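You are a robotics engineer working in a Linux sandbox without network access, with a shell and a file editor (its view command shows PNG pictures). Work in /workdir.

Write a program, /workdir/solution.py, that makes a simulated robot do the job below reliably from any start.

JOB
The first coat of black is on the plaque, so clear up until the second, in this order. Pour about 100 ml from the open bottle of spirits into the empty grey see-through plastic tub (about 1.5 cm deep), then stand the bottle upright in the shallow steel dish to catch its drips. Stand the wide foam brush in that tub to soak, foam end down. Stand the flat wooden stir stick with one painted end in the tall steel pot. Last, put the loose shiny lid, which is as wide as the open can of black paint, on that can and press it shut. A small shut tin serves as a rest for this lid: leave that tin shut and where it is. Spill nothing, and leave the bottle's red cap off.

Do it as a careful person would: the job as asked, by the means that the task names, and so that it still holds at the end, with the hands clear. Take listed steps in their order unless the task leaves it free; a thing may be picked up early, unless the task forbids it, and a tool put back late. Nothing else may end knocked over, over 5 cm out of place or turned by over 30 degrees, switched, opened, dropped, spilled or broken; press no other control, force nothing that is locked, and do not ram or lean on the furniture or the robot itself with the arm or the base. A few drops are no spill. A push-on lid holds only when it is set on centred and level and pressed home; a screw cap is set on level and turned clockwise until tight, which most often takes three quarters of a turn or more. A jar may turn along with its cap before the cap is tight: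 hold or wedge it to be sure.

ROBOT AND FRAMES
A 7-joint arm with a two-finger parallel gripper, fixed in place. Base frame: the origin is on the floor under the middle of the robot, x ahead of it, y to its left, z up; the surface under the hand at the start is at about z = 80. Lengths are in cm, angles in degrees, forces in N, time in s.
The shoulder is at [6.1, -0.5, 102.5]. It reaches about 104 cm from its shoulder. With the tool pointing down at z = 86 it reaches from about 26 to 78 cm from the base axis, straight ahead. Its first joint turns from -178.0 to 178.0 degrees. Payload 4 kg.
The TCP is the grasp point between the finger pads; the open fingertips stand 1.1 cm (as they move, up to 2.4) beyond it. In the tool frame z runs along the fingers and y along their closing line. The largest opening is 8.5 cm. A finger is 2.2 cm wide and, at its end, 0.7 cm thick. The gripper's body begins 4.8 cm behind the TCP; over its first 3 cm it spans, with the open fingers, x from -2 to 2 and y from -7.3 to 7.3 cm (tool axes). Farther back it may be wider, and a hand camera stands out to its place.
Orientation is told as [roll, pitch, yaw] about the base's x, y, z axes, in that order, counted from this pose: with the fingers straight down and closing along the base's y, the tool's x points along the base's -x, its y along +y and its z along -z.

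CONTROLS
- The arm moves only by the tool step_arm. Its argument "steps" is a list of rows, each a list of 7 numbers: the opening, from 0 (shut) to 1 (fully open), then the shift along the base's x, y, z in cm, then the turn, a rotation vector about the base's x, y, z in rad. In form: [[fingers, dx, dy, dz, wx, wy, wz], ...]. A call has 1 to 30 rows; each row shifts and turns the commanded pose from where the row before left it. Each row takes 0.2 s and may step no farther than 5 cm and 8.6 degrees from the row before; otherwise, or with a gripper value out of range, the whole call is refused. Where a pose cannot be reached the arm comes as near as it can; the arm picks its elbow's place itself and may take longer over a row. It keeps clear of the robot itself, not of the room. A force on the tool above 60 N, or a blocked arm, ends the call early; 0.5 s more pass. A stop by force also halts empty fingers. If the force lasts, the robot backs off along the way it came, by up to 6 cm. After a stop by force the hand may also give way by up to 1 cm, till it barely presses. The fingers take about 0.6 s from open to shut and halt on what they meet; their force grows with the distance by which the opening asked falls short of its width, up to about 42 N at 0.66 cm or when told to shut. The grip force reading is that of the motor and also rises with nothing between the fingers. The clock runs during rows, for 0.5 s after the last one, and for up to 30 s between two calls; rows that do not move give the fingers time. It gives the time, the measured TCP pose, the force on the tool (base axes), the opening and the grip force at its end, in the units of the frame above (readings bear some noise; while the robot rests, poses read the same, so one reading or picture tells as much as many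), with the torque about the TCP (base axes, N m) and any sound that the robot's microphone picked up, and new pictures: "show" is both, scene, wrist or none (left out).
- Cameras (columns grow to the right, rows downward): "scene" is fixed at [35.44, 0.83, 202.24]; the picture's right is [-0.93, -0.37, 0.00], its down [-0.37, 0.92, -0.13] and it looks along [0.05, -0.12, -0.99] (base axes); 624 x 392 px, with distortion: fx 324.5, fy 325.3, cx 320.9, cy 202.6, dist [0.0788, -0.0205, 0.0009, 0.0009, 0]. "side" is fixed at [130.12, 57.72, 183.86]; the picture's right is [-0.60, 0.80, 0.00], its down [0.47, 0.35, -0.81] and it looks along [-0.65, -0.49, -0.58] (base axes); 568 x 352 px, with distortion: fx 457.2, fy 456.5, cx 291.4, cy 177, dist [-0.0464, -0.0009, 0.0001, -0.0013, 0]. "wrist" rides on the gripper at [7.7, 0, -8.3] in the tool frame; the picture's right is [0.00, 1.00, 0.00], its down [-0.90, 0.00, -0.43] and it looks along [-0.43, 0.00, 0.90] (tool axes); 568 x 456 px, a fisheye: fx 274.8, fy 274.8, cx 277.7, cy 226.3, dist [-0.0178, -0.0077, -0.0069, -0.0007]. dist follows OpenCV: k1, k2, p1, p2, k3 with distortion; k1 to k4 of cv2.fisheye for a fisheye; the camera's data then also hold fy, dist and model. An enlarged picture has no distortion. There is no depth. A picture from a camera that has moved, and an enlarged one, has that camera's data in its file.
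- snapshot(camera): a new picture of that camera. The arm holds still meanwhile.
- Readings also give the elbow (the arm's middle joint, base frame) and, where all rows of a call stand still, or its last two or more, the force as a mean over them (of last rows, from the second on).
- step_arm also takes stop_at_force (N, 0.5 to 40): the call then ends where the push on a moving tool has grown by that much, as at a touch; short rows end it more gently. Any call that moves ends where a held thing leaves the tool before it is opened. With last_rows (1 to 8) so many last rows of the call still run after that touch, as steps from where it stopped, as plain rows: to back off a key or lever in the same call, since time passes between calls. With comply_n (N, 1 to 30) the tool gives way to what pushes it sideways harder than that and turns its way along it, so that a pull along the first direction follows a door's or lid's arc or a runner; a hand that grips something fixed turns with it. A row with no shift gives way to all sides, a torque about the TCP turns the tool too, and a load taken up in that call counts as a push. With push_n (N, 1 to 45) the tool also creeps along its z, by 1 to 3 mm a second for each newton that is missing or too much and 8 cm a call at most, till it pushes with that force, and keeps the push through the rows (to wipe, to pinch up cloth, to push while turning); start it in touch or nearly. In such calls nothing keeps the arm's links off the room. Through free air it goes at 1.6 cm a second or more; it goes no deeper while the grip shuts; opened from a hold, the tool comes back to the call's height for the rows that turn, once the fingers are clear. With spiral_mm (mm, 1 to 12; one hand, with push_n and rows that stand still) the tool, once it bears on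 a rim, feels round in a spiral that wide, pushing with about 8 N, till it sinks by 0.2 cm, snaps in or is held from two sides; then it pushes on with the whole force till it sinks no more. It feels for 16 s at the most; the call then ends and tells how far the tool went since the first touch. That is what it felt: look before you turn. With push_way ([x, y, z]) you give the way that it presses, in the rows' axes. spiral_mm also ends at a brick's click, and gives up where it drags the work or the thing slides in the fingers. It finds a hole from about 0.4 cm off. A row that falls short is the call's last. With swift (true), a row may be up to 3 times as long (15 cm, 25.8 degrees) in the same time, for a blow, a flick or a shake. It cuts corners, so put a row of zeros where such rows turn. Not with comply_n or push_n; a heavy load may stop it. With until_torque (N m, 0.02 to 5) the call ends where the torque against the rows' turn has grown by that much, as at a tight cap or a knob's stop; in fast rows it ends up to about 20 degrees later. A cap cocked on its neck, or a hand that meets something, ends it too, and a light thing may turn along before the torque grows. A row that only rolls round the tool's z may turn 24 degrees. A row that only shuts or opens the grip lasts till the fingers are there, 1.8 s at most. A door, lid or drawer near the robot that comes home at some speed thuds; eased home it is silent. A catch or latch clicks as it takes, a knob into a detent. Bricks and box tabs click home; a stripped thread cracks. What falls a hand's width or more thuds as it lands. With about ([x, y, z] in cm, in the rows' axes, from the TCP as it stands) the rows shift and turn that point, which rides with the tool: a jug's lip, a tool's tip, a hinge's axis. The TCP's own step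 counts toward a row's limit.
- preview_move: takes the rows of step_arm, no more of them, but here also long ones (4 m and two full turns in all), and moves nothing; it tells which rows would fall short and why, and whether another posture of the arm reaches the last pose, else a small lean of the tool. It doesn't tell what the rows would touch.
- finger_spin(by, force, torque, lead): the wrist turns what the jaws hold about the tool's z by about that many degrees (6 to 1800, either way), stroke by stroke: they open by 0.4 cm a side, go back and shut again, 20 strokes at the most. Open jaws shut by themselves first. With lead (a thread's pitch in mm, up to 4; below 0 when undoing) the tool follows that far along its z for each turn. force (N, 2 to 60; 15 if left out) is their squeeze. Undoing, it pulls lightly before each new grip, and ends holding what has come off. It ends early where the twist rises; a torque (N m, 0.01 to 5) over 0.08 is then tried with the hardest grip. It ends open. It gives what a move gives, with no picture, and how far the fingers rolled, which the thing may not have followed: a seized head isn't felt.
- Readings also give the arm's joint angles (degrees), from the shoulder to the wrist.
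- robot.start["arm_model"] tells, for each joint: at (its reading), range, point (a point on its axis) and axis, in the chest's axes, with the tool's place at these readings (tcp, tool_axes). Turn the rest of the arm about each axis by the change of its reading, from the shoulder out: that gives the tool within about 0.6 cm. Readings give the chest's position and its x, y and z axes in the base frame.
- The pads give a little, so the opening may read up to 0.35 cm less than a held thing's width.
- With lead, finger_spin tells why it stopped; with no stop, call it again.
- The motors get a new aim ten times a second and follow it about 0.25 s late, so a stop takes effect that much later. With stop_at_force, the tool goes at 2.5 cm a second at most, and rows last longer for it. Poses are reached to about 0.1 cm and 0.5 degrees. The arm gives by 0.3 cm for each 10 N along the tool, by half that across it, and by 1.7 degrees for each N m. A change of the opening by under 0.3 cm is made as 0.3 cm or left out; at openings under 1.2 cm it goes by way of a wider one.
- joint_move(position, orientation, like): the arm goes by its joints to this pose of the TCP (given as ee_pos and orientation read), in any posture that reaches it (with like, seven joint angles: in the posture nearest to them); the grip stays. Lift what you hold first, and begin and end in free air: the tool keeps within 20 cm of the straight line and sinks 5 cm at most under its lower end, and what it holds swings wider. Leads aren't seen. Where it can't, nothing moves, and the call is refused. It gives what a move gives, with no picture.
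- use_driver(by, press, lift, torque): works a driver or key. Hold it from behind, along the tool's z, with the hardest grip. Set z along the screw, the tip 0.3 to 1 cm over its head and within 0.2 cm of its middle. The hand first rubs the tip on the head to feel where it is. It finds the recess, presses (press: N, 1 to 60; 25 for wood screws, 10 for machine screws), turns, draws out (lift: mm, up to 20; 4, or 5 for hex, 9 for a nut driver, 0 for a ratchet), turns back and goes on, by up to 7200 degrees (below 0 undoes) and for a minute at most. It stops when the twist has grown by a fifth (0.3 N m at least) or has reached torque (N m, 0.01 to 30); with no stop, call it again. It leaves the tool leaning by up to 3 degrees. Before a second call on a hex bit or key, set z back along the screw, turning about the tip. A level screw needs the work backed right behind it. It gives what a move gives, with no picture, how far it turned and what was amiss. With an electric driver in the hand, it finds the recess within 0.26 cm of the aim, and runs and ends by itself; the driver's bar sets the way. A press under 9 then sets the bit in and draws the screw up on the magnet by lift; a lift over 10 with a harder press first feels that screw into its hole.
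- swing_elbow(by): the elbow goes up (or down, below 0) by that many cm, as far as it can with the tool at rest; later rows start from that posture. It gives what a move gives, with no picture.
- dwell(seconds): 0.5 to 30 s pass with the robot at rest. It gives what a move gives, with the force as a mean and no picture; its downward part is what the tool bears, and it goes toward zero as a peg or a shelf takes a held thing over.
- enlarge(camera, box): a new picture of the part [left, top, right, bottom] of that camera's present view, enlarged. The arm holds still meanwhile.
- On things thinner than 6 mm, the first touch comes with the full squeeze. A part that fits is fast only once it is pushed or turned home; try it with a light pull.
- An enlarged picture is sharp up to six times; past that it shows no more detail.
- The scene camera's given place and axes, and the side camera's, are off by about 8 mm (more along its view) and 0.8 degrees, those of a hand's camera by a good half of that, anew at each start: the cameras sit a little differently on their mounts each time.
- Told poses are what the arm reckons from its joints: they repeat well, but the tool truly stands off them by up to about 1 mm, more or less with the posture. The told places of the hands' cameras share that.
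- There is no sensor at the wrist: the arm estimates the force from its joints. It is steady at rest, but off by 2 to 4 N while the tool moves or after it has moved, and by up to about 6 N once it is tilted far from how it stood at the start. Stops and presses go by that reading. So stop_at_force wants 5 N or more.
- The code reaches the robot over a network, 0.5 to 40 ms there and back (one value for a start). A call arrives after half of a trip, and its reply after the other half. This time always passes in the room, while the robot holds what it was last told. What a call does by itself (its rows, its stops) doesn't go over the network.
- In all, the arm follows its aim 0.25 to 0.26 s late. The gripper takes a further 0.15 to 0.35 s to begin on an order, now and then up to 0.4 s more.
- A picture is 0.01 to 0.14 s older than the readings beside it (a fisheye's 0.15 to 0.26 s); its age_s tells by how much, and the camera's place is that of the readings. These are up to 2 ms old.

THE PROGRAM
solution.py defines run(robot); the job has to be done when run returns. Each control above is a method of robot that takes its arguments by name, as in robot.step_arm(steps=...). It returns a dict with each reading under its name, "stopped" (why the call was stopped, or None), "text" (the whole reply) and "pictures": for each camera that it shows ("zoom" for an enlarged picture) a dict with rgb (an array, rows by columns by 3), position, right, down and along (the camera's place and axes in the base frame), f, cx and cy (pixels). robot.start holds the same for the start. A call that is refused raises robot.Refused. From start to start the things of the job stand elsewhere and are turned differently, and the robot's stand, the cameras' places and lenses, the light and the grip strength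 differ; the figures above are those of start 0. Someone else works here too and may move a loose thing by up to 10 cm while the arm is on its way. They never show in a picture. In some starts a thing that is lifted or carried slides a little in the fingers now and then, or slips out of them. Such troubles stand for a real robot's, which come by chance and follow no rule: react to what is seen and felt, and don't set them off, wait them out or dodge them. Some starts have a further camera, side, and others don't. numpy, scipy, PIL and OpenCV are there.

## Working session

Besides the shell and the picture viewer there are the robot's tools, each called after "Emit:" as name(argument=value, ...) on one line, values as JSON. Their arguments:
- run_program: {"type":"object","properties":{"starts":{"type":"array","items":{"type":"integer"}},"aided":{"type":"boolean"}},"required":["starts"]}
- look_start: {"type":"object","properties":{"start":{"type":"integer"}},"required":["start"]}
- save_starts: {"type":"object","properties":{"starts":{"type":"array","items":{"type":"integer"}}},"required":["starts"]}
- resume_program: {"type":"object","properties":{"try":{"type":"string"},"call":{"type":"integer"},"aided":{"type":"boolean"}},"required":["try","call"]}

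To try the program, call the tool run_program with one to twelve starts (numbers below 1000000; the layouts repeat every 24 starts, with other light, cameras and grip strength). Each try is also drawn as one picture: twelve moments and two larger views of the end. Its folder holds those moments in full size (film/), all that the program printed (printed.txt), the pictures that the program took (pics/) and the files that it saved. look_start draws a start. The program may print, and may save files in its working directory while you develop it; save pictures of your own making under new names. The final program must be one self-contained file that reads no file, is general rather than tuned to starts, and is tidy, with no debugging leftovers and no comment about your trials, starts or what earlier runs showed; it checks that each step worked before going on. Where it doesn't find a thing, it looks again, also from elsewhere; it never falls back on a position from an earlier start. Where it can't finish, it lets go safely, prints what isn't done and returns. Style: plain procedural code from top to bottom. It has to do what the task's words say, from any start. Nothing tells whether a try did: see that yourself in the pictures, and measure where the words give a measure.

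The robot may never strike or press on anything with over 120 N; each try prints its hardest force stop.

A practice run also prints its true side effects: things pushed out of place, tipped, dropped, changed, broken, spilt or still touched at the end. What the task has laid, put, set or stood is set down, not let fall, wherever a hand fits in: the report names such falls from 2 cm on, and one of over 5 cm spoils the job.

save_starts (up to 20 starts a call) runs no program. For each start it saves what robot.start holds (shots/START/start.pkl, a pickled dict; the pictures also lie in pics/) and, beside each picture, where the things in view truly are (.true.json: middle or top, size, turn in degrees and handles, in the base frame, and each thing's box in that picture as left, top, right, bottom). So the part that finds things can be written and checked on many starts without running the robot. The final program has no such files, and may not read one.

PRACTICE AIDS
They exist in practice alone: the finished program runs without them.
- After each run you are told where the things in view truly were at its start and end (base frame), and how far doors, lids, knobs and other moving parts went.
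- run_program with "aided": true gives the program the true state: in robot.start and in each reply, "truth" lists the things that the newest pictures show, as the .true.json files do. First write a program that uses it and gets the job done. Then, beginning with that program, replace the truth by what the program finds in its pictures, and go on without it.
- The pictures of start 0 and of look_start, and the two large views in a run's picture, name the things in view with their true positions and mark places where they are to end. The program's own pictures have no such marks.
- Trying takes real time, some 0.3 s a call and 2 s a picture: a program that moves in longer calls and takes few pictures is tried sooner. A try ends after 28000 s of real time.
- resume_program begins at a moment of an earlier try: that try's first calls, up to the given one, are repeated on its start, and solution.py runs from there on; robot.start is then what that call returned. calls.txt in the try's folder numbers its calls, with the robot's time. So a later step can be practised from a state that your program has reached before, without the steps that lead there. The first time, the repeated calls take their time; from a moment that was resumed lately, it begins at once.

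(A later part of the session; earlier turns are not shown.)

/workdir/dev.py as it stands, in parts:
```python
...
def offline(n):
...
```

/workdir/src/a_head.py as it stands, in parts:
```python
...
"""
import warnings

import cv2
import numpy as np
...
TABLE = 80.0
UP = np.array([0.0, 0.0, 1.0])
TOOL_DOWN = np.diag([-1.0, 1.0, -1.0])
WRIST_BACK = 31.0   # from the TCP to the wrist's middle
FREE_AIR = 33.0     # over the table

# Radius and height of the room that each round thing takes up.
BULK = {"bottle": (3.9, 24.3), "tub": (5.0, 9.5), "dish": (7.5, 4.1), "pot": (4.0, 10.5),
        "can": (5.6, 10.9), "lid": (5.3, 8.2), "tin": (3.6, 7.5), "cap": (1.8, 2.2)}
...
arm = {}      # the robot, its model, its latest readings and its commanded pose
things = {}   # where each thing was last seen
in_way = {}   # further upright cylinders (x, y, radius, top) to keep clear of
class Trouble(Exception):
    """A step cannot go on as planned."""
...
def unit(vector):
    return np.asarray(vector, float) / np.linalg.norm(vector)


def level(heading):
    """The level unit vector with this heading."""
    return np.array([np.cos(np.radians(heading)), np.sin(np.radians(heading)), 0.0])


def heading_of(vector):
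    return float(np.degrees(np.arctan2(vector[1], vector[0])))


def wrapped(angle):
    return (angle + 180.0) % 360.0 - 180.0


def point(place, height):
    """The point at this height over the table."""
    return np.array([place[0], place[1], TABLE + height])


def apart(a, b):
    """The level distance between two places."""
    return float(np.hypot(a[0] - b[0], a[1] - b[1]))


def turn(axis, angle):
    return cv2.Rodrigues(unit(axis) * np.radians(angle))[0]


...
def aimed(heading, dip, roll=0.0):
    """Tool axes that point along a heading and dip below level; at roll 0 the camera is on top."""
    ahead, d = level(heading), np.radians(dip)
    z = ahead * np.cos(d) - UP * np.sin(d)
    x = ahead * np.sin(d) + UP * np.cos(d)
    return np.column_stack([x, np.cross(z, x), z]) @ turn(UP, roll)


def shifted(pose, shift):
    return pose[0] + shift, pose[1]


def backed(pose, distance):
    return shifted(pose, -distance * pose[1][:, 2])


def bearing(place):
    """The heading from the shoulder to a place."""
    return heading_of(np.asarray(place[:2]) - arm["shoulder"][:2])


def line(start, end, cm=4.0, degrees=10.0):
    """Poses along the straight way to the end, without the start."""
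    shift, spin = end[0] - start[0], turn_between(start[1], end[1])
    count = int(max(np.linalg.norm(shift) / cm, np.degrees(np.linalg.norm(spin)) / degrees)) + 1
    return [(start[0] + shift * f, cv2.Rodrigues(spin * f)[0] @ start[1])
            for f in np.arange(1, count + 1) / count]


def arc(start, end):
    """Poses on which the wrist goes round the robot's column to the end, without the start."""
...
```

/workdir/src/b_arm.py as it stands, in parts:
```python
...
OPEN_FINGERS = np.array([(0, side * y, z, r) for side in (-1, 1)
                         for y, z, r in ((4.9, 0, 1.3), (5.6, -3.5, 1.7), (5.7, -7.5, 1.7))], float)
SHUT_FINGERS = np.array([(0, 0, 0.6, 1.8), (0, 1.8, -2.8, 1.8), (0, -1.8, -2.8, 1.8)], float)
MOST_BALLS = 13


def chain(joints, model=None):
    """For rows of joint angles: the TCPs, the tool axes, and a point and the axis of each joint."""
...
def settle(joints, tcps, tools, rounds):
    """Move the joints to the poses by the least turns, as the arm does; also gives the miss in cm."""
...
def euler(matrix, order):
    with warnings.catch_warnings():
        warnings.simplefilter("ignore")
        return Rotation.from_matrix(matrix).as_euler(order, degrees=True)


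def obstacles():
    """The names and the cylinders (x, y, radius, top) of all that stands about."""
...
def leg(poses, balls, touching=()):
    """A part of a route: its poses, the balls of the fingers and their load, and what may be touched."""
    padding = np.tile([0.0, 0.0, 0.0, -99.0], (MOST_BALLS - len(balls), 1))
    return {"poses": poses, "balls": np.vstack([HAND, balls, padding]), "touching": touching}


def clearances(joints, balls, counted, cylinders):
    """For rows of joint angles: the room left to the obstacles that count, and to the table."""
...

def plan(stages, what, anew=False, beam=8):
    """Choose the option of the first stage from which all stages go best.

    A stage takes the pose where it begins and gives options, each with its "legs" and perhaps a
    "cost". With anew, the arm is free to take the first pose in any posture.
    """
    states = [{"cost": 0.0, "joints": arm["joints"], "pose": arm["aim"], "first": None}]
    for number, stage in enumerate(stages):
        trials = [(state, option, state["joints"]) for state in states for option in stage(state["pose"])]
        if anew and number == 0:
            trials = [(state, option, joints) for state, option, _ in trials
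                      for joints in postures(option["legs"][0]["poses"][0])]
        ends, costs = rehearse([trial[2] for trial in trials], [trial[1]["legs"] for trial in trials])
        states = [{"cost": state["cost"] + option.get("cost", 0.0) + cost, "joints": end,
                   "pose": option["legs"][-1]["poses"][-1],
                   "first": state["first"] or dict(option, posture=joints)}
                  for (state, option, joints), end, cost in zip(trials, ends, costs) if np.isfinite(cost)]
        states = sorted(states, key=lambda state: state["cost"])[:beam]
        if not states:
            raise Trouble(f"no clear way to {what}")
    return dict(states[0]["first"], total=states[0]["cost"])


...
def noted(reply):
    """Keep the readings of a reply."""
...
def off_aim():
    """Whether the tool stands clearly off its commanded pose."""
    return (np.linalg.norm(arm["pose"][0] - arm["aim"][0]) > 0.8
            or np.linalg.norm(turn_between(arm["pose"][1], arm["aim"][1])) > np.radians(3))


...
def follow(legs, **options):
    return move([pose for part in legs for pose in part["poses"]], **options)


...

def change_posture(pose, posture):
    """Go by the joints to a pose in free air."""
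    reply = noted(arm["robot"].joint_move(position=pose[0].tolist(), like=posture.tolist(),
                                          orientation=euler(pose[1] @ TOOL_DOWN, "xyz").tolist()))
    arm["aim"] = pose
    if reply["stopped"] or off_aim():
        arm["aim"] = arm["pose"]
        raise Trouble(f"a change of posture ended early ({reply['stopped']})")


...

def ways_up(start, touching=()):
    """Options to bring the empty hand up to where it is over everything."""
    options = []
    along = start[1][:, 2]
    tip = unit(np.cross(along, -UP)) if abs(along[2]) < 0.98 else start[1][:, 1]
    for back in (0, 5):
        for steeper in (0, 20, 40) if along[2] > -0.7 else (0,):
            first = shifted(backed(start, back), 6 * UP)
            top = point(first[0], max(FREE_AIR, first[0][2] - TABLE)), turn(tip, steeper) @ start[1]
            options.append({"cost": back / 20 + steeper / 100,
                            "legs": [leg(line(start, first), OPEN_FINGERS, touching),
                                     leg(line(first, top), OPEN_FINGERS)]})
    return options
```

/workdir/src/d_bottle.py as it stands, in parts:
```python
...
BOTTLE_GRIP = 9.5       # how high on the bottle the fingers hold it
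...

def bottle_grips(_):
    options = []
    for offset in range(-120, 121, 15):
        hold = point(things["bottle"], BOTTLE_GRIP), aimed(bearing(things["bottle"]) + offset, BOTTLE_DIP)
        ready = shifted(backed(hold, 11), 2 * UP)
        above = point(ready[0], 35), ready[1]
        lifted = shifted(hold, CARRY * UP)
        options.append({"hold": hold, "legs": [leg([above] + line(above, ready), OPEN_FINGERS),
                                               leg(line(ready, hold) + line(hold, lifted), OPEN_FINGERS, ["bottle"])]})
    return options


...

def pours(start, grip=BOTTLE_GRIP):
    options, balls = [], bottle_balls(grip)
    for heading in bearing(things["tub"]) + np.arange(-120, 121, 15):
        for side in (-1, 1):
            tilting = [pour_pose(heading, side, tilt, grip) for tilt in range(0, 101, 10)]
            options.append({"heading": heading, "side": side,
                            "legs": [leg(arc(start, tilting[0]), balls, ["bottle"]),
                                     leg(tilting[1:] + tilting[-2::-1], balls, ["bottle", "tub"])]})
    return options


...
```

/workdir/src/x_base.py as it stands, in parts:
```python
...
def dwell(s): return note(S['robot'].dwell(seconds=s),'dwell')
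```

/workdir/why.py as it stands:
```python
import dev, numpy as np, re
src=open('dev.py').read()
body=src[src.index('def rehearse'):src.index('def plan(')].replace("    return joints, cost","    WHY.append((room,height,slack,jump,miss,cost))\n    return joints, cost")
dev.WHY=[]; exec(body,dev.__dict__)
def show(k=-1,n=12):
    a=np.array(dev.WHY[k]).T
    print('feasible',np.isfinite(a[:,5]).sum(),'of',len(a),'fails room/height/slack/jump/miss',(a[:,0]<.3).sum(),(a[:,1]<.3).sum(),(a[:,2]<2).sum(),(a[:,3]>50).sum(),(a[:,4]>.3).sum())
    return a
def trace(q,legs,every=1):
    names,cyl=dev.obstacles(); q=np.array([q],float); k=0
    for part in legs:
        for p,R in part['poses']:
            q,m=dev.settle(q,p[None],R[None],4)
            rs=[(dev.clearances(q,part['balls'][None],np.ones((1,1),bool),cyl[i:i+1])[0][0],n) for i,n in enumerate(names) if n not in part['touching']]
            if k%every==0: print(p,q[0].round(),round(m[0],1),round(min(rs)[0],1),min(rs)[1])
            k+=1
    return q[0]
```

View /tmp/m.png

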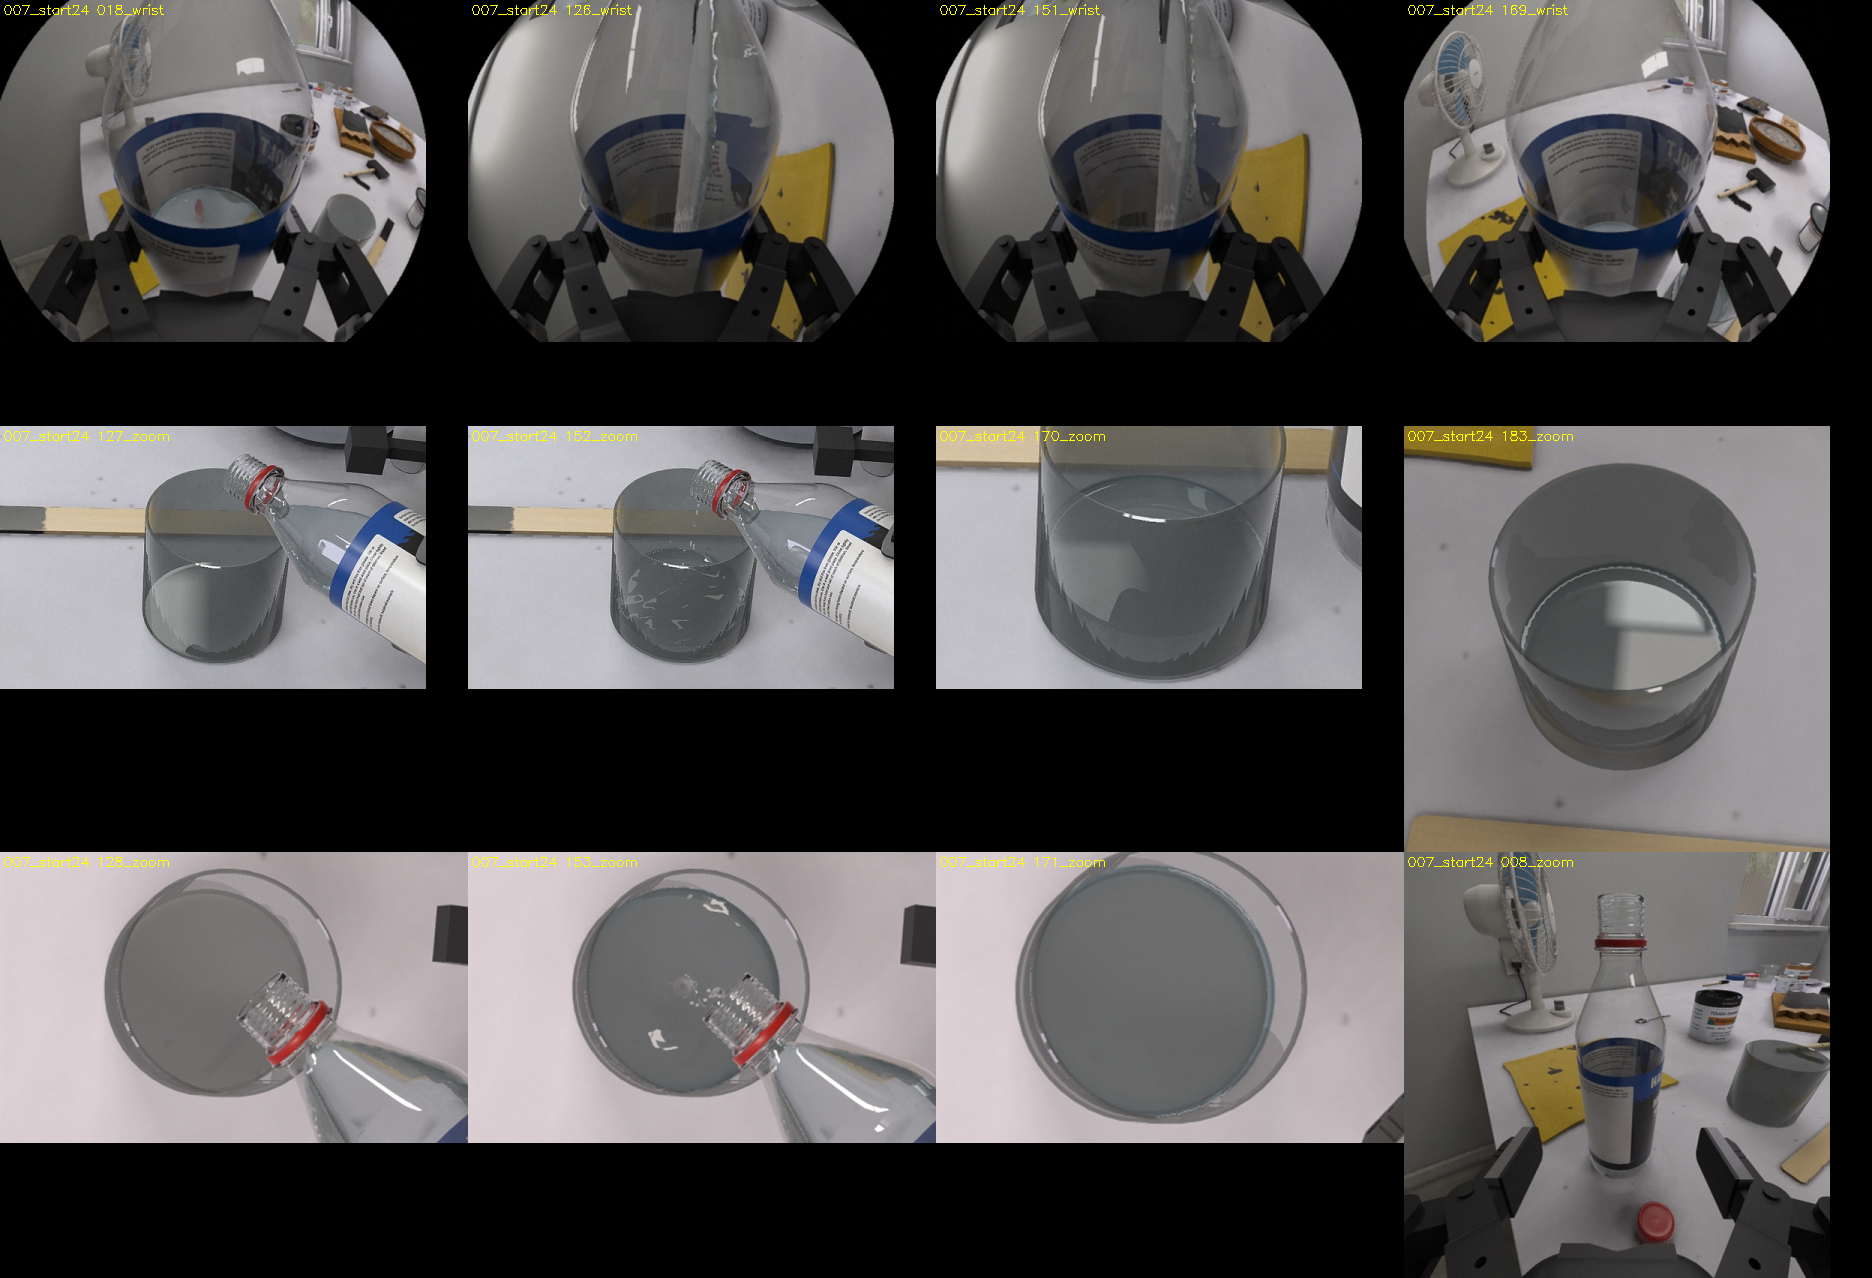

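```bash
cd /workdir; cat >> src/x_dev.py <<'E'
def loadpic(f):
    f=f.replace('.png',''); c=json.load(open(f+'.json'))
    for k in('position','right','down','along','dist'):
        if k in c: c[k]=np.array(c[k],float)
    c['rgb']=np.ascontiguousarray(cv2.imread(f+'.png')[:,:,::-1]); return c
def circ(c,r,h,n=90):
    a=np.linspace(0,2*np.pi,n,endpoint=False); return np.stack([c[0]+r*np.cos(a),c[1]+r*np.sin(a),np.full(n,TABLE+h)],-1)
def draw(c,sets,sc=2,proj=None):
    im=cv2.resize(np.ascontiguousarray(c['rgb'][:,:,::-1]),None,fx=sc,fy=sc,interpolation=cv2.INTER_CUBIC)
    cols=[(0,0,255),(0,255,0),(255,0,0),(0,255,255),(255,0,255),(255,255,0)]
    for i,P in enumerate(sets):
        for u,v in ((proj or dproject)(c,P).reshape(-1,2)+.5)*sc-.5:
            if np.isfinite(u+v) and abs(u)+abs(v)<1e5: cv2.circle(im,(int(round(u)),int(round(v))),1,cols[i%6],-1)
    return im
E
cat src/a_head.py src/b_arm.py src/d_bottle.py src/x_dev.py > dev.py; python3 - <<'E'
from dev import *
d='runs/007_start24/pics/'
a=loadpic(d+'183_zoom'); print({k:v for k,v in a.items() if k!='rgb'})
t=np.array([55.2,4.0])
i1=draw(a,[circ(t,4.7,9.5),circ(t,5,0),circ(t,4.8,1.5)],1.6)
b=loadpic(d+'008_zoom'); c=[59.1,28.1]
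i2=draw(b,[circ(c,1.4,24.3,20),circ(c,1.6,21.5,20),circ(c,3.8,13,40),circ(c,3.7,0,40),circ(c,3.8,15,40)],1.6)
cv2.imwrite('/tmp/m.png',np.hstack([i1,i2]))
E
```

```text
{'position': array([ 40.84,   2.7 , 113.32]), 'right': array([ 0.0793, -0.9968, -0.0019]), 'down': array([-0.9402, -0.0742, -0.3322]), 'along': array([ 0.3311,  0.0281, -0.9432]), 'f': 969.7, 'cx': 288.6, 'cy': 410.4, 'age_s': 0.171}
```

View /tmp/m.png

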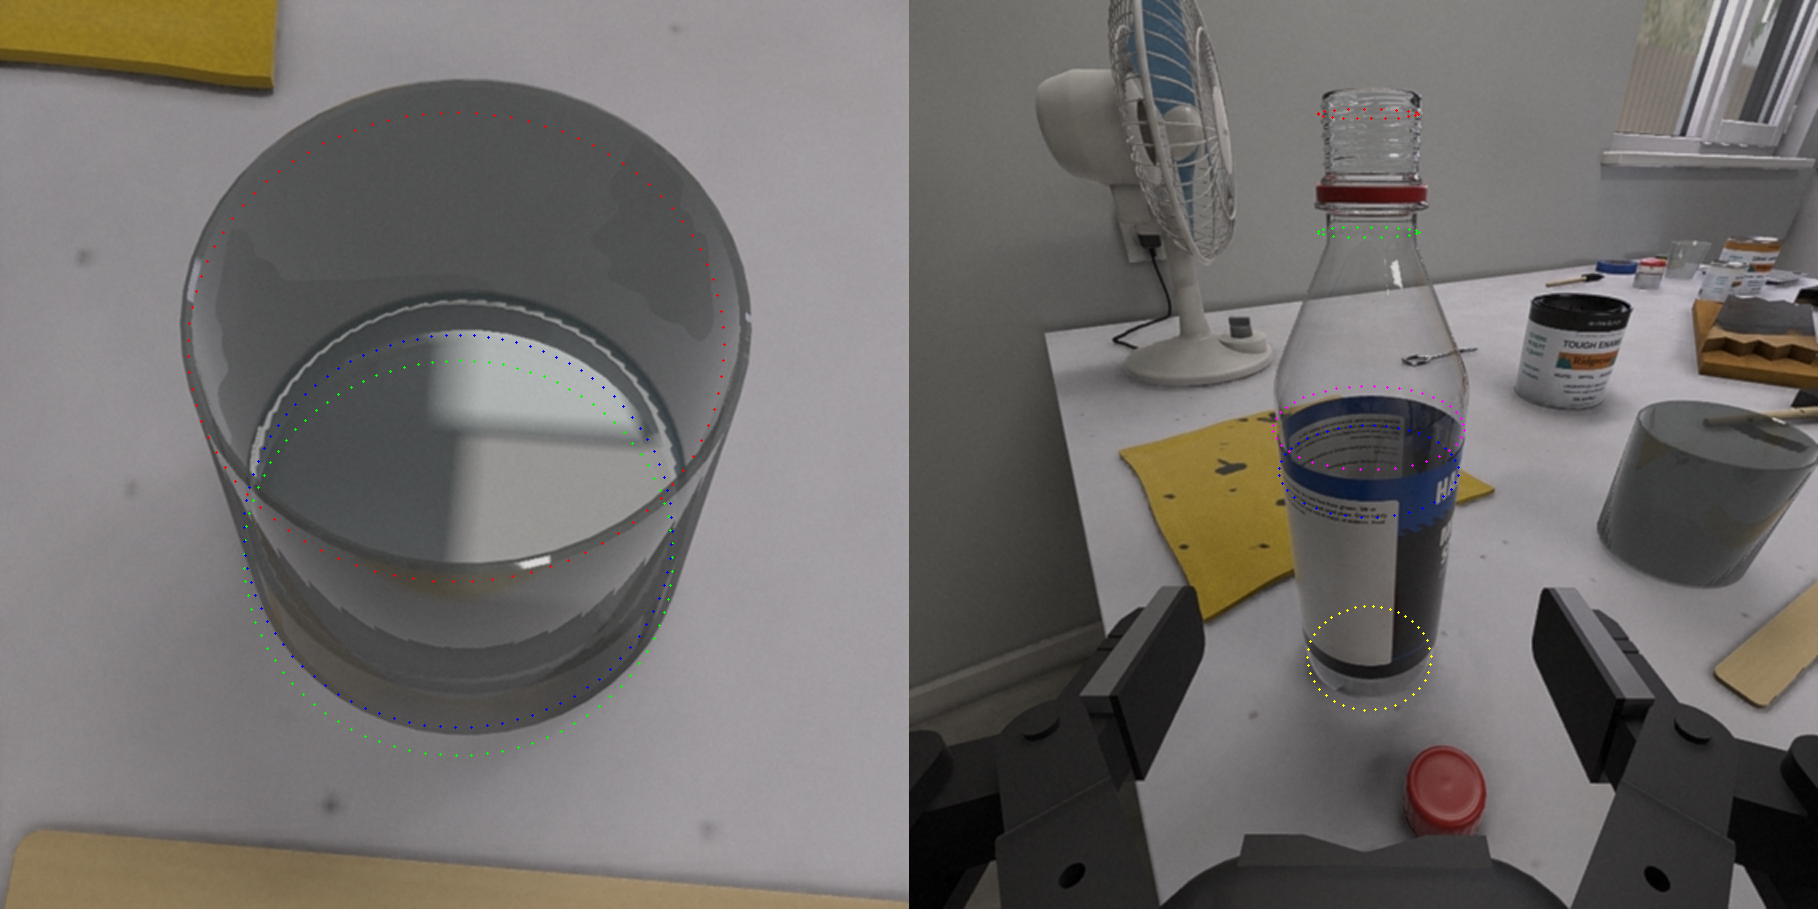

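```bash
cd /workdir
cat > src/d_stand.py <<'E'

# ---------------------------------------------------------------- the brush and the stick

# For each: where the fingers hold it, counted from its middle towards the end that goes down; how far
# that end is from the middle; its half width there; the fingers' gaps around and on it; the dips allowed.
LONG = {"brush": {"hold": -4.0, "tip": 11.8, "butt": 9.3, "half": 3.8, "around": 4.0, "thick": 1.1,
                  "dips": (50, 65, 90), "into": "tub", "floor": 0.3},
        "stick": {"hold": -5.0, "tip": 15.0, "butt": 15.0, "half": 1.4, "around": 5.0, "thick": 2.7,
                  "dips": (90,), "into": "pot", "floor": 0.3}}


def finger_reach(gap):
    """How far the fingertips stand beyond the TCP at this gap."""
    return 2.4 - 5.7 + np.sqrt(5.7 ** 2 - (gap / 2 - 0.63) ** 2)


def long_grips(name):
    shape, place = LONG[name], things[name]
    along = level(place["heading"])
    options = []
    for dip in shape["dips"]:
        lowest = finger_reach(shape["thick"]) * np.sin(np.radians(dip)) + 1.1 * np.cos(np.radians(dip))
        for roll in (0, 180):
            axes = aimed(place["heading"], dip, roll)
            hold = point(place["middle"], lowest + 0.15) + along * shape["hold"], axes
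            hold = shifted(hold, -along * (lowest - 0.4) / np.tan(np.radians(dip)))
            ready = shifted(hold, 9 * UP)
            above = point(hold[0], FREE_AIR), axes
            tip = axes.T @ (point(place["middle"], 0.5) + along * shape["tip"] - hold[0])
            options.append({"hold": hold, "ready": ready, "cost": dip / 60 + roll / 400,
                            "held": {"tip": tip, "along": axes.T @ along},
                            "legs": [leg([above] + line(above, ready), OPEN_FINGERS),
                                     leg(line(ready, hold) + line(hold, ready), SHUT_FINGERS),
                                     leg(line(ready, (point(hold[0], 28), axes)), SHUT_FINGERS)]})
    return options


def long_balls(name, held):
    shape = LONG[name]
    spots = np.linspace(1.5, shape["tip"] + shape["butt"] - 1, 8)
    return np.vstack([SHUT_FINGERS, [(*(held["tip"] - held["along"] * s), shape["half"] + 0.4 if s < 7 else 1.6)
                                     for s in spots]])


def upright(start_axes, held):
    """The tool axes, nearest to these, with which the held thing points straight down."""
    along = start_axes @ held["along"]
    if along[2] < -0.99999:
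        return start_axes
    return turn(np.cross(along, -UP), np.degrees(np.arccos(-along[2]))) @ start_axes


def long_stands(start, name, held):
    shape = LONG[name]
    balls, into = long_balls(name, held), shape["into"]
    base = turn(UP, bearing(things[into]) - bearing(start[0])) @ upright(start[1], held)
    options = []
    for yaw in range(-165, 181, 15):
        axes = turn(UP, yaw) @ base
        stood = point(things[into], shape["floor"]) - axes @ held["tip"], axes
        above = shifted(stood, (BULK[into][1] + 3.5) * UP)
        options.append({"stood": stood, "above": above, "legs": [
            leg(arc(start, above), balls),
            leg(line(above, stood) + line(stood, backed(stood, 8)), OPEN_FINGERS)]})
    return options

E
python3 - <<'E'
s=open('/workdir/src/b_arm.py').read()
s=s.replace('''    A stage takes the pose where it begins and gives options, each with its "legs" and perhaps a
    "cost". With anew, the arm is free to take the first pose in any posture.
''','''    A stage takes the pose where it begins and what is held there. It gives options, each with its
    "legs", perhaps a "cost" and what is "held" after it. With anew, the arm is free to take the
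    first pose in any posture.
''')
s=s.replace('def plan(stages, what, anew=False, beam=8):','def plan(stages, what, held=None, anew=False, beam=8):')
s=s.replace('"pose": arm["aim"], "first": None}]','"pose": arm["aim"], "held": held, "first": None}]')
s=s.replace('''        trials = [(state, option, state["joints"]) for state in states for option in stage(state["pose"])]''','''        trials = [(state, option, state["joints"]) for state in states
                  for option in stage(state["pose"], state["held"])]''')
s=s.replace('''                   "pose": option["legs"][-1]["poses"][-1],
''','''                   "pose": option["legs"][-1]["poses"][-1], "held": option.get("held", state["held"]),
''')
s=s.replace("def ways_up(start, touching=()):","def ways_up(start, _, touching=()):")
open('/workdir/src/b_arm.py','w').write(s)
s=open('/workdir/src/d_bottle.py').read()
s=s.replace("def bottle_grips(_):","def bottle_grips(*_):").replace('options.append({"hold": hold, "legs": [leg([above] + line(above, ready), OPEN_FINGERS),\n                                               leg(line(ready, hold) + line(hold, lifted), OPEN_FINGERS, ["bottle"])]})','options.append({"hold": hold, "ready": ready, "held": BOTTLE_GRIP, "legs": [\n            leg([above] + line(above, ready), OPEN_FINGERS),\n            leg(line(ready, hold) + line(hold, lifted), OPEN_FINGERS, ["bottle"])]})').replace("grip=BOTTLE_GRIP","grip")
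open('/workdir/src/d_bottle.py','w').write(s)
s=open('/workdir/src/d_stand.py').read()
s=s.replace("def long_grips(name):","def long_grips(name, *_):").replace("def long_stands(start, name, held):","def long_stands(name, start, held):")
open('/workdir/src/d_stand.py','w').write(s)
s=open('/workdir/src/a_head.py').read()
s=s.replace("import warnings\n","import warnings\nfrom functools import partial\n")
open('/workdir/src/a_head.py','w').write(s)
E
cat > src/d_lid.py <<'E'

# ---------------------------------------------------------------- the lid

LID_RADIUS = 5.25
LID_REST = 7.85         # the height of the lid's middle on the tin
CAN_TOP = 10.9
LID_BITE = 1.25         # how far the fingertips reach over the lid's edge
LID_SHORT = 1.9         # how far short of the can's middle the lid is set down, for the lower finger
LID_CARRY = 17.0


def lid_balls(held):
    ring = [(*(held + 3.2 * np.array([np.cos(a), 0, np.sin(a)])), 2.3) for a in np.radians(range(0, 360, 60))]
    return np.vstack([SHUT_FINGERS, ring])


def lid_grips(*_):
    options, beyond = [], LID_RADIUS - LID_BITE + finger_reach(0.7)
    for offset in range(-165, 166, 10):
        for roll in (-90, 90):
            axes = aimed(bearing(things["lid"]) + offset, 0, roll)
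            hold = backed((point(things["lid"], LID_REST), axes), beyond)
            ready = backed(hold, 4)
            above, lifted = (point(ready[0], 22), axes), (point(hold[0], LID_CARRY), axes)
            options.append({"hold": hold, "ready": ready, "held": np.array([0, 0, beyond]), "legs": [
                leg([above] + line(above, ready), SHUT_FINGERS),
                leg(line(ready, hold) + line(hold, lifted), SHUT_FINGERS, ["lid", "tin"])]})
    return options


def lid_sets(start, held):
    options = []
    for offset in range(-90, 91, 10):
        heading = bearing(things["can"]) + offset
        axes = turn(UP, heading - heading_of(start[1][:, 2])) @ start[1]
        laid = point(things["can"], CAN_TOP + 0.35) - level(heading) * LID_SHORT - axes @ held, axes
        above = point(laid[0], LID_CARRY), axes
        options.append({"laid": laid, "above": above, "legs": [
            leg(arc(start, above), lid_balls(held), ["lid"]),
            leg(line(above, laid) + line(laid, backed(laid, 4)), SHUT_FINGERS, ["lid", "can"])]})
    return options

E
cat > mk.sh <<'E'
cd /workdir; cat src/a_head.py src/b_arm.py $(ls src/c_*.py 2>/dev/null) src/d_bottle.py src/d_stand.py src/d_lid.py $(ls src/f_*.py 2>/dev/null) > core.py; cat core.py src/x_dev.py > dev.py
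[ -n "$1" ] && cat dev.py $@ > solution.py; true
E
sh mk.sh; python3 - <<'E'
from dev import *
np.set_printoptions(suppress=True,precision=0,linewidth=160)
for n in [0]+list(range(2,24)):
    offline(n); things['bottle']=things['dish']; out=f'{n} '
    for name in ('brush','stick','lid'):
      try:
        if name=='lid':
            o=plan([lid_grips,lid_sets,ways_up],'x',anew=True); out+=f"lid {o['total']:.1f} {wrapped(heading_of(o['hold'][1][:,2])-bearing(things['lid'])):.0f} {o['posture']}"
        else:
            o=plan([partial(long_grips,name),partial(long_stands,name),ways_up],'x',anew=True)
            out+=f"{name} {o['total']:.1f} dip {np.degrees(np.arcsin(-o['hold'][1][2,2])):.0f} c{o['cost']:.1f} | "
            t=things[LONG[name]['into']]; in_way[name]=[(*t,6,101 if name=='brush' else 110)]
      except Trouble as e: out+=name+' FAIL | '
    print(out)
E
```

```text
0 brush FAIL | stick FAIL | lid 4.6 55 [-102.   45.    0.  120.  118.  -97. -103.]
2 brush 6.9 dip 65 c1.1 | stick 10.8 dip 90 c1.5 | lid FAIL | 
3 brush 9.8 dip 65 c1.1 | stick FAIL | lid 7.7 -45 [  20.   43.    0.  133. -117.  -92.  -86.]
4 brush 7.5 dip 65 c1.5 | stick 4.5 dip 90 c1.9 | lid 7.3 -55 [  21.   44.    0.  125. -127.  -97.  -81.]
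5 brush 8.9 dip 90 c1.5 | stick 7.5 dip 90 c1.9 | lid FAIL | 
6 brush 9.0 dip 90 c1.5 | stick FAIL | lid 6.8 55 [-137.   44.    0.  123.  124.  -97.   79.]
7 brush 8.1 dip 90 c1.5 | stick FAIL | lid FAIL | 
8 brush 7.5 dip 90 c1.5 | stick 9.5 dip 90 c1.9 | lid FAIL | 
9 brush 9.6 dip 90 c1.5 | stick 5.9 dip 90 c1.5 | lid FAIL | 
10 brush 6.7 dip 65 c1.1 | stick 4.0 dip 90 c1.5 | lid 4.3 -55 [ 67.  44.   0. 125.  50.  97.  98.]
11 brush 7.7 dip 90 c1.5 | stick FAIL | lid FAIL | 
12 brush 8.9 dip 90 c1.5 | stick 4.1 dip 90 c1.5 | lid 4.9 55 [-128.   45.    0.  119.  117.  -97.   76.]
13 brush 7.3 dip 50 c0.8 | stick 5.4 dip 90 c1.5 | lid FAIL | 
14 brush FAIL | stick 5.9 dip 90 c1.9 | lid 4.1 -55 [   6.   45.    0.  121. -119.  -97.  -77.]
15 brush 8.3 dip 90 c1.9 | stick 3.9 dip 90 c1.5 | lid 4.0 -55 [  15.   45.    0.  121. -120.  -97.  -78.]
16 brush FAIL | stick 15.2 dip 90 c1.5 | lid FAIL | 
17 brush FAIL | stick 11.0 dip 90 c1.9 | lid 5.4 -45 [   2.   43.    0.  132. -113.  -92.  -85.]
18 brush 8.2 dip 65 c1.1 | stick FAIL | lid 11.0 45 [-99.  43.   0. 135. 127. -91.  88.]
19 brush 9.1 dip 90 c1.5 | stick 9.1 dip 90 c1.9 | lid FAIL | 
20 brush 6.6 dip 65 c1.1 | stick 5.3 dip 90 c1.5 | lid FAIL | 
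21 brush 7.2 dip 65 c1.1 | stick FAIL | lid 3.8 55 [-76.  44.   0. 123. -58.  97.  79.]
22 brush 6.1 dip 65 c1.1 | stick FAIL | lid 7.6 55 [-125.   44.    0.  125.  128.  -97.   81.]
23 brush 7.7 dip 65 c1.1 | stick FAIL | lid 6.6 55 [-137.   44.    0.  123.  124.  -97.   79.]
```

```bash
cd /workdir; python3 - <<'E'
from why import *
from dev import *
np.set_printoptions(suppress=True,precision=1,linewidth=160)
for n,name in ((0,'brush'),(14,'brush'),(0,'stick'),(21,'stick'),(2,'lid'),(9,'lid'),(13,'lid')):
    offline(n); dev.WHY.clear(); things['bottle']=things['dish']; print('---',n,name)
    if name!='brush': in_way['brush']=[(*things['tub'],6,101)]
    if name=='lid': in_way['stick']=[(*things['pot'],6,110)]
    try: o=plan([lid_grips,lid_sets,ways_up] if name=='lid' else [partial(long_grips,name),partial(long_stands,name),ways_up],'x',anew=True)
    except Trouble as e: pass
    for k in range(len(dev.WHY)): a=show(k)
    print(a[np.argsort(-np.minimum(a[:,0]*3,a[:,2]))][:3])
E
```

```text
--- 0 brush
feasible 0 of 12 fails room/height/slack/jump/miss 8 0 12 0 12
[[ -1.    1.5 -81.8  29.1   0.8   inf]
 [ -1.    1.5 -81.9  28.9   0.8   inf]
 [ -0.9   1.5 -81.9  29.2   0.8   inf]]
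--- 14 brush
feasible 0 of 12 fails room/height/slack/jump/miss 0 0 12 0 8
[[ 6.5  7.1  1.  15.8  0.   inf]
 [ 7.8  7.1  0.9 15.8  0.   inf]
 [ 6.5  7.1 -3.6 15.8  0.   inf]]
--- 0 stick
feasible 0 of 4 fails room/height/slack/jump/miss 4 0 2 0 0
[[-1.9  7.1 26.5  6.5  0.   inf]
 [-1.9  7.1 -3.5  6.5  0.   inf]
 [-1.9  7.1 26.5  6.5  0.   inf]]
--- 21 stick
feasible 0 of 4 fails room/height/slack/jump/miss 4 0 2 0 0
[[-0.   7.1 19.5  7.2  0.   inf]
 [-1.1  7.1 19.5  7.2  0.   inf]
 [-0.   7.1 -3.5  7.2  0.   inf]]
--- 2 lid
feasible 6 of 136 fails room/height/slack/jump/miss 126 8 96 8 16
feasible 0 of 114 fails room/height/slack/jump/miss 114 4 61 0 36
[[-4.   4.9 24.9  9.8  0.   inf]
 [-4.   4.9 25.   9.8  0.   inf]
 [-4.   5.  -6.4 13.5  0.   inf]]
--- 9 lid
feasible 2 of 136 fails room/height/slack/jump/miss 108 8 104 8 32
feasible 0 of 38 fails room/height/slack/jump/miss 38 2 22 0 8
[[-4.6  5.  21.4 10.4  0.   inf]
 [-4.6  5.  18.3 14.2  0.   inf]
 [-4.6  5.  21.2 10.4  0.   inf]]
--- 13 lid
feasible 16 of 136 fails room/height/slack/jump/miss 95 20 104 22 40
feasible 0 of 152 fails room/height/slack/jump/miss 152 4 82 4 48
[[-1.1  4.9 18.2  8.9  0.   inf]
 [-1.1  4.9 -0.8  8.9  0.   inf]
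 [-1.2  4.9 16.4  9.   0.   inf]]
```

```bash
cd /workdir; python3 - <<'E'
s=open('src/b_arm.py').read()
s=s[:s.index("def change_posture")]+'''def travel(goal, balls=OPEN_FINGERS):
    """Go by the joints to a posture, directly or with the arm raised on the way."""
    _, cylinders = obstacles()
    balls = leg([], balls)["balls"]
    start = arm["joints"]
    best, least = None, np.inf
    for begin, end in [(a, b) for a in (0, 0.3, 0.6, 1) for b in (0, 0.3, 0.6, 1)]:
        marks = [start] + [q + share * (RAISED - q) * [0, 1, 0, 1, 0, 0, 0]
                           for q, share in ((start, begin), (goal, end)) if share] + [goal]
        path = np.vstack([np.linspace(a, b, int(np.abs(b - a).max() / 4) + 2) for a, b in zip(marks, marks[1:])])
        room, height = clearances(path, np.tile(balls, (len(path), 1, 1)), True, cylinders)
        tcp, tool, _, _ = chain(path)
        lowest = (tcp[:, None, 2] + tool[:, 2] @ balls[:, :3].T - balls[:, 3]).min(1) - TABLE
        free = np.minimum(room, np.minimum(height, lowest))
        cost = 400 * np.exp(-free.min() / 1.5) + len(path) + 6 * len(marks)
        if free.min() >= min(1.0, free[0] - 0.1, free[-1] - 0.1) and cost < least:
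            best, least = marks, cost
    if best is None:
        raise Trouble("no clear way for a change of posture")
    for a, b in zip(best, best[1:]):
        count = int((np.abs(b - a) * [1, 1, 1, 1, 1, 1, 0.4]).max() / 55) + 1
        for joints in np.linspace(a, b, count + 1)[1:]:
            tcp, tool = (part[0] for part in chain(joints[None])[:2])
            reply = noted(arm["robot"].joint_move(position=tcp.tolist(), like=joints.tolist(),
                                                  orientation=euler(tool @ TOOL_DOWN, "xyz").tolist()))
            arm["aim"] = tcp, tool
            if reply["stopped"] or off_aim():
                arm["aim"] = arm["pose"]
                raise Trouble(f"a change of posture ended early ({reply['stopped']})")


def begin(option, balls=OPEN_FINGERS):
    """Take the posture in which a planned option begins, and follow its first leg."""
    tcp, tool = option["legs"][0]["poses"][0]
    travel(settle(option["posture"][None], tcp[None], tool[None], 6)[0][0], balls)
    follow(option["legs"][:1])


def weight(seconds):
    """The mean downward force on the resting tool."""
    return -noted(arm["robot"].dwell(seconds=seconds))["mean force"][2]


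def ways_up(start, _, touching=(), balls=OPEN_FINGERS):
    """Options to bring the empty hand up and away from where it has worked."""
    return [{"cost": back / 20 + (14 - rise) / 8,
             "legs": [leg(line(start, shifted(backed(start, back), rise * UP)), balls, touching)]}
            for back in (0, 4) for rise in (6, 10, 14)]

'''
s=s.replace("MOST_BALLS = 13\n","MOST_BALLS = 13\nRAISED = np.array([0, 0, 0, 65, 0, 0, 0.0])   # shoulder and elbow angles that hold the wrist high\n")
open('src/b_arm.py','w').write(s)
s=open('src/a_head.py').read()
s=s.replace("FREE_AIR = 33.0     # over the table\n","")
open('src/a_head.py','w').write(s)
s=open('src/d_bottle.py').read()
s=s.replace("above = point(ready[0], 35), ready[1]","above = shifted(ready, 10 * UP)")
open('src/d_bottle.py','w').write(s)
E
cat > src/d_stand.py <<'E'

# ---------------------------------------------------------------- the brush and the stick

# Lengths along each count from its middle towards the tip, the end that goes down. "holds" and "dips"
# are the ways to grip it, "around" is the fingers' gap beforehand. It is stood with its tip "aside" of
# the vessel's middle, leaning by "lean", and may then settle at a slant of up to "slant".
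LONG = {"brush": {"tip": 11.8, "butt": 9.3, "half": 3.8, "thick": 1.1, "around": 4.0, "holds": (-4, -6.5, -2.5),
                  "dips": (55, 70, 90), "into": "tub", "aside": 0.0, "lean": 9.0, "slant": 30.0},
        "stick": {"tip": 15.0, "butt": 15.0, "half": 1.4, "thick": 2.7, "around": 4.8,
                  "holds": (-4, -2, -6, -8, 0, -10, -12, 1.5), "dips": (90, 75),
                  "into": "pot", "aside": 0.8, "lean": 12.0, "slant": 25.0}}
FLOOR = 0.3   # the height of the floor of the tub and of the pot


def finger_reach(gap):
    """How far the fingertips stand beyond the TCP at this gap."""
    return 2.4 - 5.7 + np.sqrt(5.7 ** 2 - (gap / 2 - 0.63) ** 2)


def finger_balls(gap):
    return SHUT_FINGERS[[0, 0, 1, 2]] + np.outer([1, -1, 0.7, -0.7], [0, gap / 2, 0, 0])


def long_grips(name, *_):
    shape, place = LONG[name], things[name]
    along, fingers = level(place["heading"]), finger_balls(shape["around"])
    options = []
    for rank, where in enumerate(shape["holds"]):
        for steepness, dip in enumerate(shape["dips"]):
            for roll in (0, 180):
                axes = aimed(place["heading"], dip, roll)
                corner = (finger_reach(shape["thick"]) * axes[:, 2]
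                          + 1.1 * axes[:, 0] * np.sign(-axes[2, 0]) * (dip < 90))
                hold = point(place["middle"], 0.12) + along * where - corner, axes
                ready = shifted(hold, 10 * UP)
                tip = axes.T @ (point(place["middle"], 0.5) + along * shape["tip"] - hold[0])
                options.append({"hold": hold, "ready": ready, "cost": 0.3 * rank + 0.8 * steepness + roll / 400,
                                "held": {"tip": tip, "along": axes.T @ along},
                                "legs": [leg([shifted(ready, 4 * UP), ready], fingers),
                                         leg(line(ready, hold) + line(hold, shifted(ready, 4 * UP)), fingers)]})
    return options


def long_balls(name, held):
    shape = LONG[name]
    spots = np.linspace(1.5, shape["tip"] + shape["butt"] - 1, 9)
    return np.vstack([SHUT_FINGERS, [(*(held["tip"] - held["along"] * s), shape["half"] + 0.4 if s < 7 else 1.6)
                                     for s in spots]])


def leaning(name, heading):
    """Cylinders that cover the brush or stick where it leans towards this heading."""
    shape = LONG[name]
    length, foot = shape["tip"] + shape["butt"], point(things[shape["into"]], 0)
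    return [(*(foot + level(heading) * length * share * np.sin(np.radians(shape["slant"])))[:2], 3.0,
             TABLE + length * np.cos(np.radians(shape["slant"] * share))) for share in (0.4, 0.7, 1.0)]


def long_stands(name, _, held):
    """Options to stand the held thing in its vessel, leaning away from the hand or towards it."""
    shape = LONG[name]
    vessel = things[shape["into"]]
    own = np.column_stack([held["along"], unit(np.cross(held["along"], np.cross([0, 1, 0], held["along"])))])
    later = [things["lid"], things["can"], (things["lid"] + things["can"]) / 2]
    if name == "brush":
        later += [things["stick"]["middle"] + level(things["stick"]["heading"])[:2] * s for s in (-9, -4)]
    options = []
    for heading in range(0, 360, 15):
        across = level(heading + 90)
        down = turn(across, shape["lean"]) @ -UP
        crowding = sum(np.exp(-apart(leaning(name, heading)[-1], place) / 8) for place in later)
        for side in (-1, 1):
            axes = Rotation.align_vectors([down, side * across], own.T)[0].as_matrix()
            stood = point(vessel, FLOOR) + level(heading) * shape["aside"] - axes @ held["tip"], axes
            above = shifted(stood, (BULK[shape["into"]][1] + 3.5) * UP)
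            towards_hand = axes[:, 2] @ level(heading) < 0
            options.append({"stood": stood, "above": above, "heading": heading,
                            "cost": 4 * crowding + 0.8 * towards_hand, "legs": [
                                leg([shifted(above, 3 * UP), above], long_balls(name, held)),
                                leg(line(above, stood) + line(stood, backed(stood, 7)),
                                    finger_balls(shape["around"] + 1))]})
    return options

E
python3 - <<'E'
s=open('/workdir/src/d_lid.py').read()
s=s.replace("above, lifted = (point(ready[0], 22), axes), (point(hold[0], LID_CARRY), axes)","above, lifted = shifted(ready, 9 * UP), shifted(hold, 6 * UP)")
s=s.replace("LID_CARRY = 17.0\n","")
s=s[:s.index("def lid_sets")]+'''def lid_sets(start, held):
    options = []
    for offset in range(-90, 91, 15):
        heading = bearing(things["can"]) + offset
        axes = turn(UP, heading - heading_of(start[1][:, 2])) @ start[1]
        laid = point(things["can"], CAN_TOP + 0.35) - level(heading) * LID_SHORT - axes @ held, axes
        above = shifted(laid, 3 * UP)
        for height in (19, 28, 37):
            raised, over = (point(start[0], height), start[1]), (point(laid[0], height), axes)
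            options.append({"laid": laid, "above": above, "legs": [
                leg(line(start, raised) + arc(raised, over) + line(over, above), lid_balls(held),
                    ["lid", "tin", "can"]),
                leg(line(above, laid) + line(laid, backed(laid, 4)), SHUT_FINGERS, ["lid", "can"])]})
    return options

'''
open('/workdir/src/d_lid.py','w').write(s)
E
sh mk.sh; cat > t_plan.py <<'E'
from why import *
from dev import *
np.set_printoptions(suppress=True,precision=0,linewidth=160)
for n in [0]+list(range(2,24)):
    offline(n); out=f'{n} '; t0=time.time()
    for name in ('bottle','brush','stick','lid'):
      try:
        if name=='bottle':
            o=plan([bottle_grips,pours,bottle_stands,ways_up],'x',anew=True); out+=f"bottle {o['total']:.1f} | "; things['bottle']=things['dish']
        elif name=='lid':
            o=plan([lid_grips,lid_sets,partial(ways_up,touching=['can'],balls=SHUT_FINGERS)],'x',anew=True); out+=f"lid {o['total']:.1f} {wrapped(heading_of(o['hold'][1][:,2])-bearing(things['lid'])):.0f}"
        else:
            o=plan([partial(long_grips,name)],'x',anew=True)
            out+=f"{name} {o['total']:.1f} dip {np.degrees(np.arcsin(-o['hold'][1][2,2])):.0f} c{o['cost']:.1f} "
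            o=plan([partial(long_stands,name),ways_up],'x',held=o['held'],anew=True); out+=f"-> {o['total']:.1f} c{o['cost']:.1f} | "
            in_way[name]=leaning(name,o['heading'])
      except Trouble as e: out+=name+' FAIL | '
    print(out,round(time.time()-t0))
E
python3 t_plan.py
```

```text
0 bottle 5.9 | brush 0.5 dip 55 c0.0 -> 5.3 c1.1 | stick 4.4 dip 90 c2.1 -> 3.5 c0.2 | lid 4.2 45 2
2 bottle 3.2 | brush 0.6 dip 55 c0.0 -> 5.0 c0.9 | stick 0.4 dip 90 c0.0 -> 3.9 c0.1 | lid 7.2 -55 2
3 bottle 3.1 | brush 2.6 dip 90 c1.6 -> 5.3 c1.1 | stick 2.1 dip 90 c1.5 -> 3.2 c0.1 | lid 5.7 -45 1
4 bottle 2.4 | brush 1.2 dip 55 c0.0 -> 4.9 c0.8 | stick 0.2 dip 90 c0.0 -> 2.1 c0.0 | lid 6.1 55 2
5 bottle 3.2 | brush 0.7 dip 55 c0.0 -> 5.0 c0.8 | stick 0.3 dip 90 c0.0 -> 1.8 c0.0 | lid 6.2 55 2
6 bottle 4.6 | brush 1.2 dip 70 c0.8 -> 5.0 c0.8 | stick 2.3 dip 90 c0.8 -> 1.5 c0.1 | lid 4.2 -55 2
7 bottle 2.9 | brush 0.3 dip 55 c0.0 -> 4.8 c0.7 | stick 1.0 dip 90 c0.3 -> 4.0 c0.1 | lid 9.9 -85 1
8 bottle 2.7 | brush 0.6 dip 55 c0.0 -> 5.2 c1.1 | stick 1.5 dip 90 c0.9 -> 3.2 c0.1 | lid 6.7 -45 2
9 bottle 3.2 | brush 0.5 dip 55 c0.0 -> 5.8 c1.6 | stick 0.3 dip 90 c0.0 -> 2.8 c0.0 | lid 8.0 45 1
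10 bottle 2.4 | brush 1.2 dip 70 c0.8 -> 4.6 c0.4 | stick 0.3 dip 90 c0.0 -> 1.7 c0.0 | lid 3.2 55 2
11 bottle 2.9 | brush 0.7 dip 55 c0.0 -> 5.2 c0.9 | stick 0.3 dip 90 c0.0 -> 4.1 c0.1 | lid FAIL |  1
12 bottle 3.3 | brush 0.8 dip 55 c0.0 -> 4.5 c0.4 | stick 0.3 dip 90 c0.0 -> 1.6 c0.0 | lid 3.6 55 2
13 bottle 2.5 | brush 0.3 dip 55 c0.0 -> 4.6 c0.5 | stick 0.2 dip 90 c0.0 -> 1.8 c0.1 | lid 4.8 45 2
14 bottle 2.2 | brush 2.3 dip 90 c2.1 -> 4.9 c0.7 | stick 1.1 dip 90 c0.3 -> 2.8 c0.1 | lid 3.2 -55 2
15 bottle 2.1 | brush 1.8 dip 70 c0.8 -> 4.3 c0.2 | stick 0.3 dip 90 c0.0 -> 1.6 c0.0 | lid 2.9 55 2
16 bottle 2.7 | brush 2.5 dip 90 c2.1 -> 5.1 c0.8 | stick 2.5 dip 90 c1.8 -> 1.8 c0.0 | lid 6.6 45 1
17 bottle 2.8 | brush 4.2 dip 90 c2.2 -> 5.7 c1.2 | stick 1.9 dip 90 c0.9 -> 1.7 c0.1 | lid 4.8 -45 2
18 bottle 8.2 | brush 0.5 dip 55 c0.0 -> 5.6 c1.3 | stick 0.6 dip 90 c0.0 -> 3.3 c0.1 | lid FAIL |  2
19 bottle 2.7 | brush 2.1 dip 90 c1.6 -> 6.4 c1.7 | stick 0.6 dip 90 c0.0 -> 1.8 c0.0 | lid 6.5 55 2
20 bottle 2.9 | brush 1.1 dip 70 c0.8 -> 6.3 c2.1 | stick 0.2 dip 90 c0.0 -> 1.7 c0.0 | lid 5.0 55 2
21 bottle 3.1 | brush 0.9 dip 55 c0.0 -> 5.8 c1.7 | stick 1.9 dip 90 c0.9 -> 1.1 c0.0 | lid 2.8 55 1
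22 bottle 2.2 | brush 0.3 dip 55 c0.0 -> 5.1 c1.0 | stick 3.6 dip 90 c1.8 -> 1.4 c0.0 | lid 3.5 -55 1
23 bottle 2.4 | brush 0.9 dip 55 c0.0 -> 5.6 c1.5 | stick 2.6 dip 90 c1.5 -> 1.2 c0.1 | lid 9.7 55 1
```

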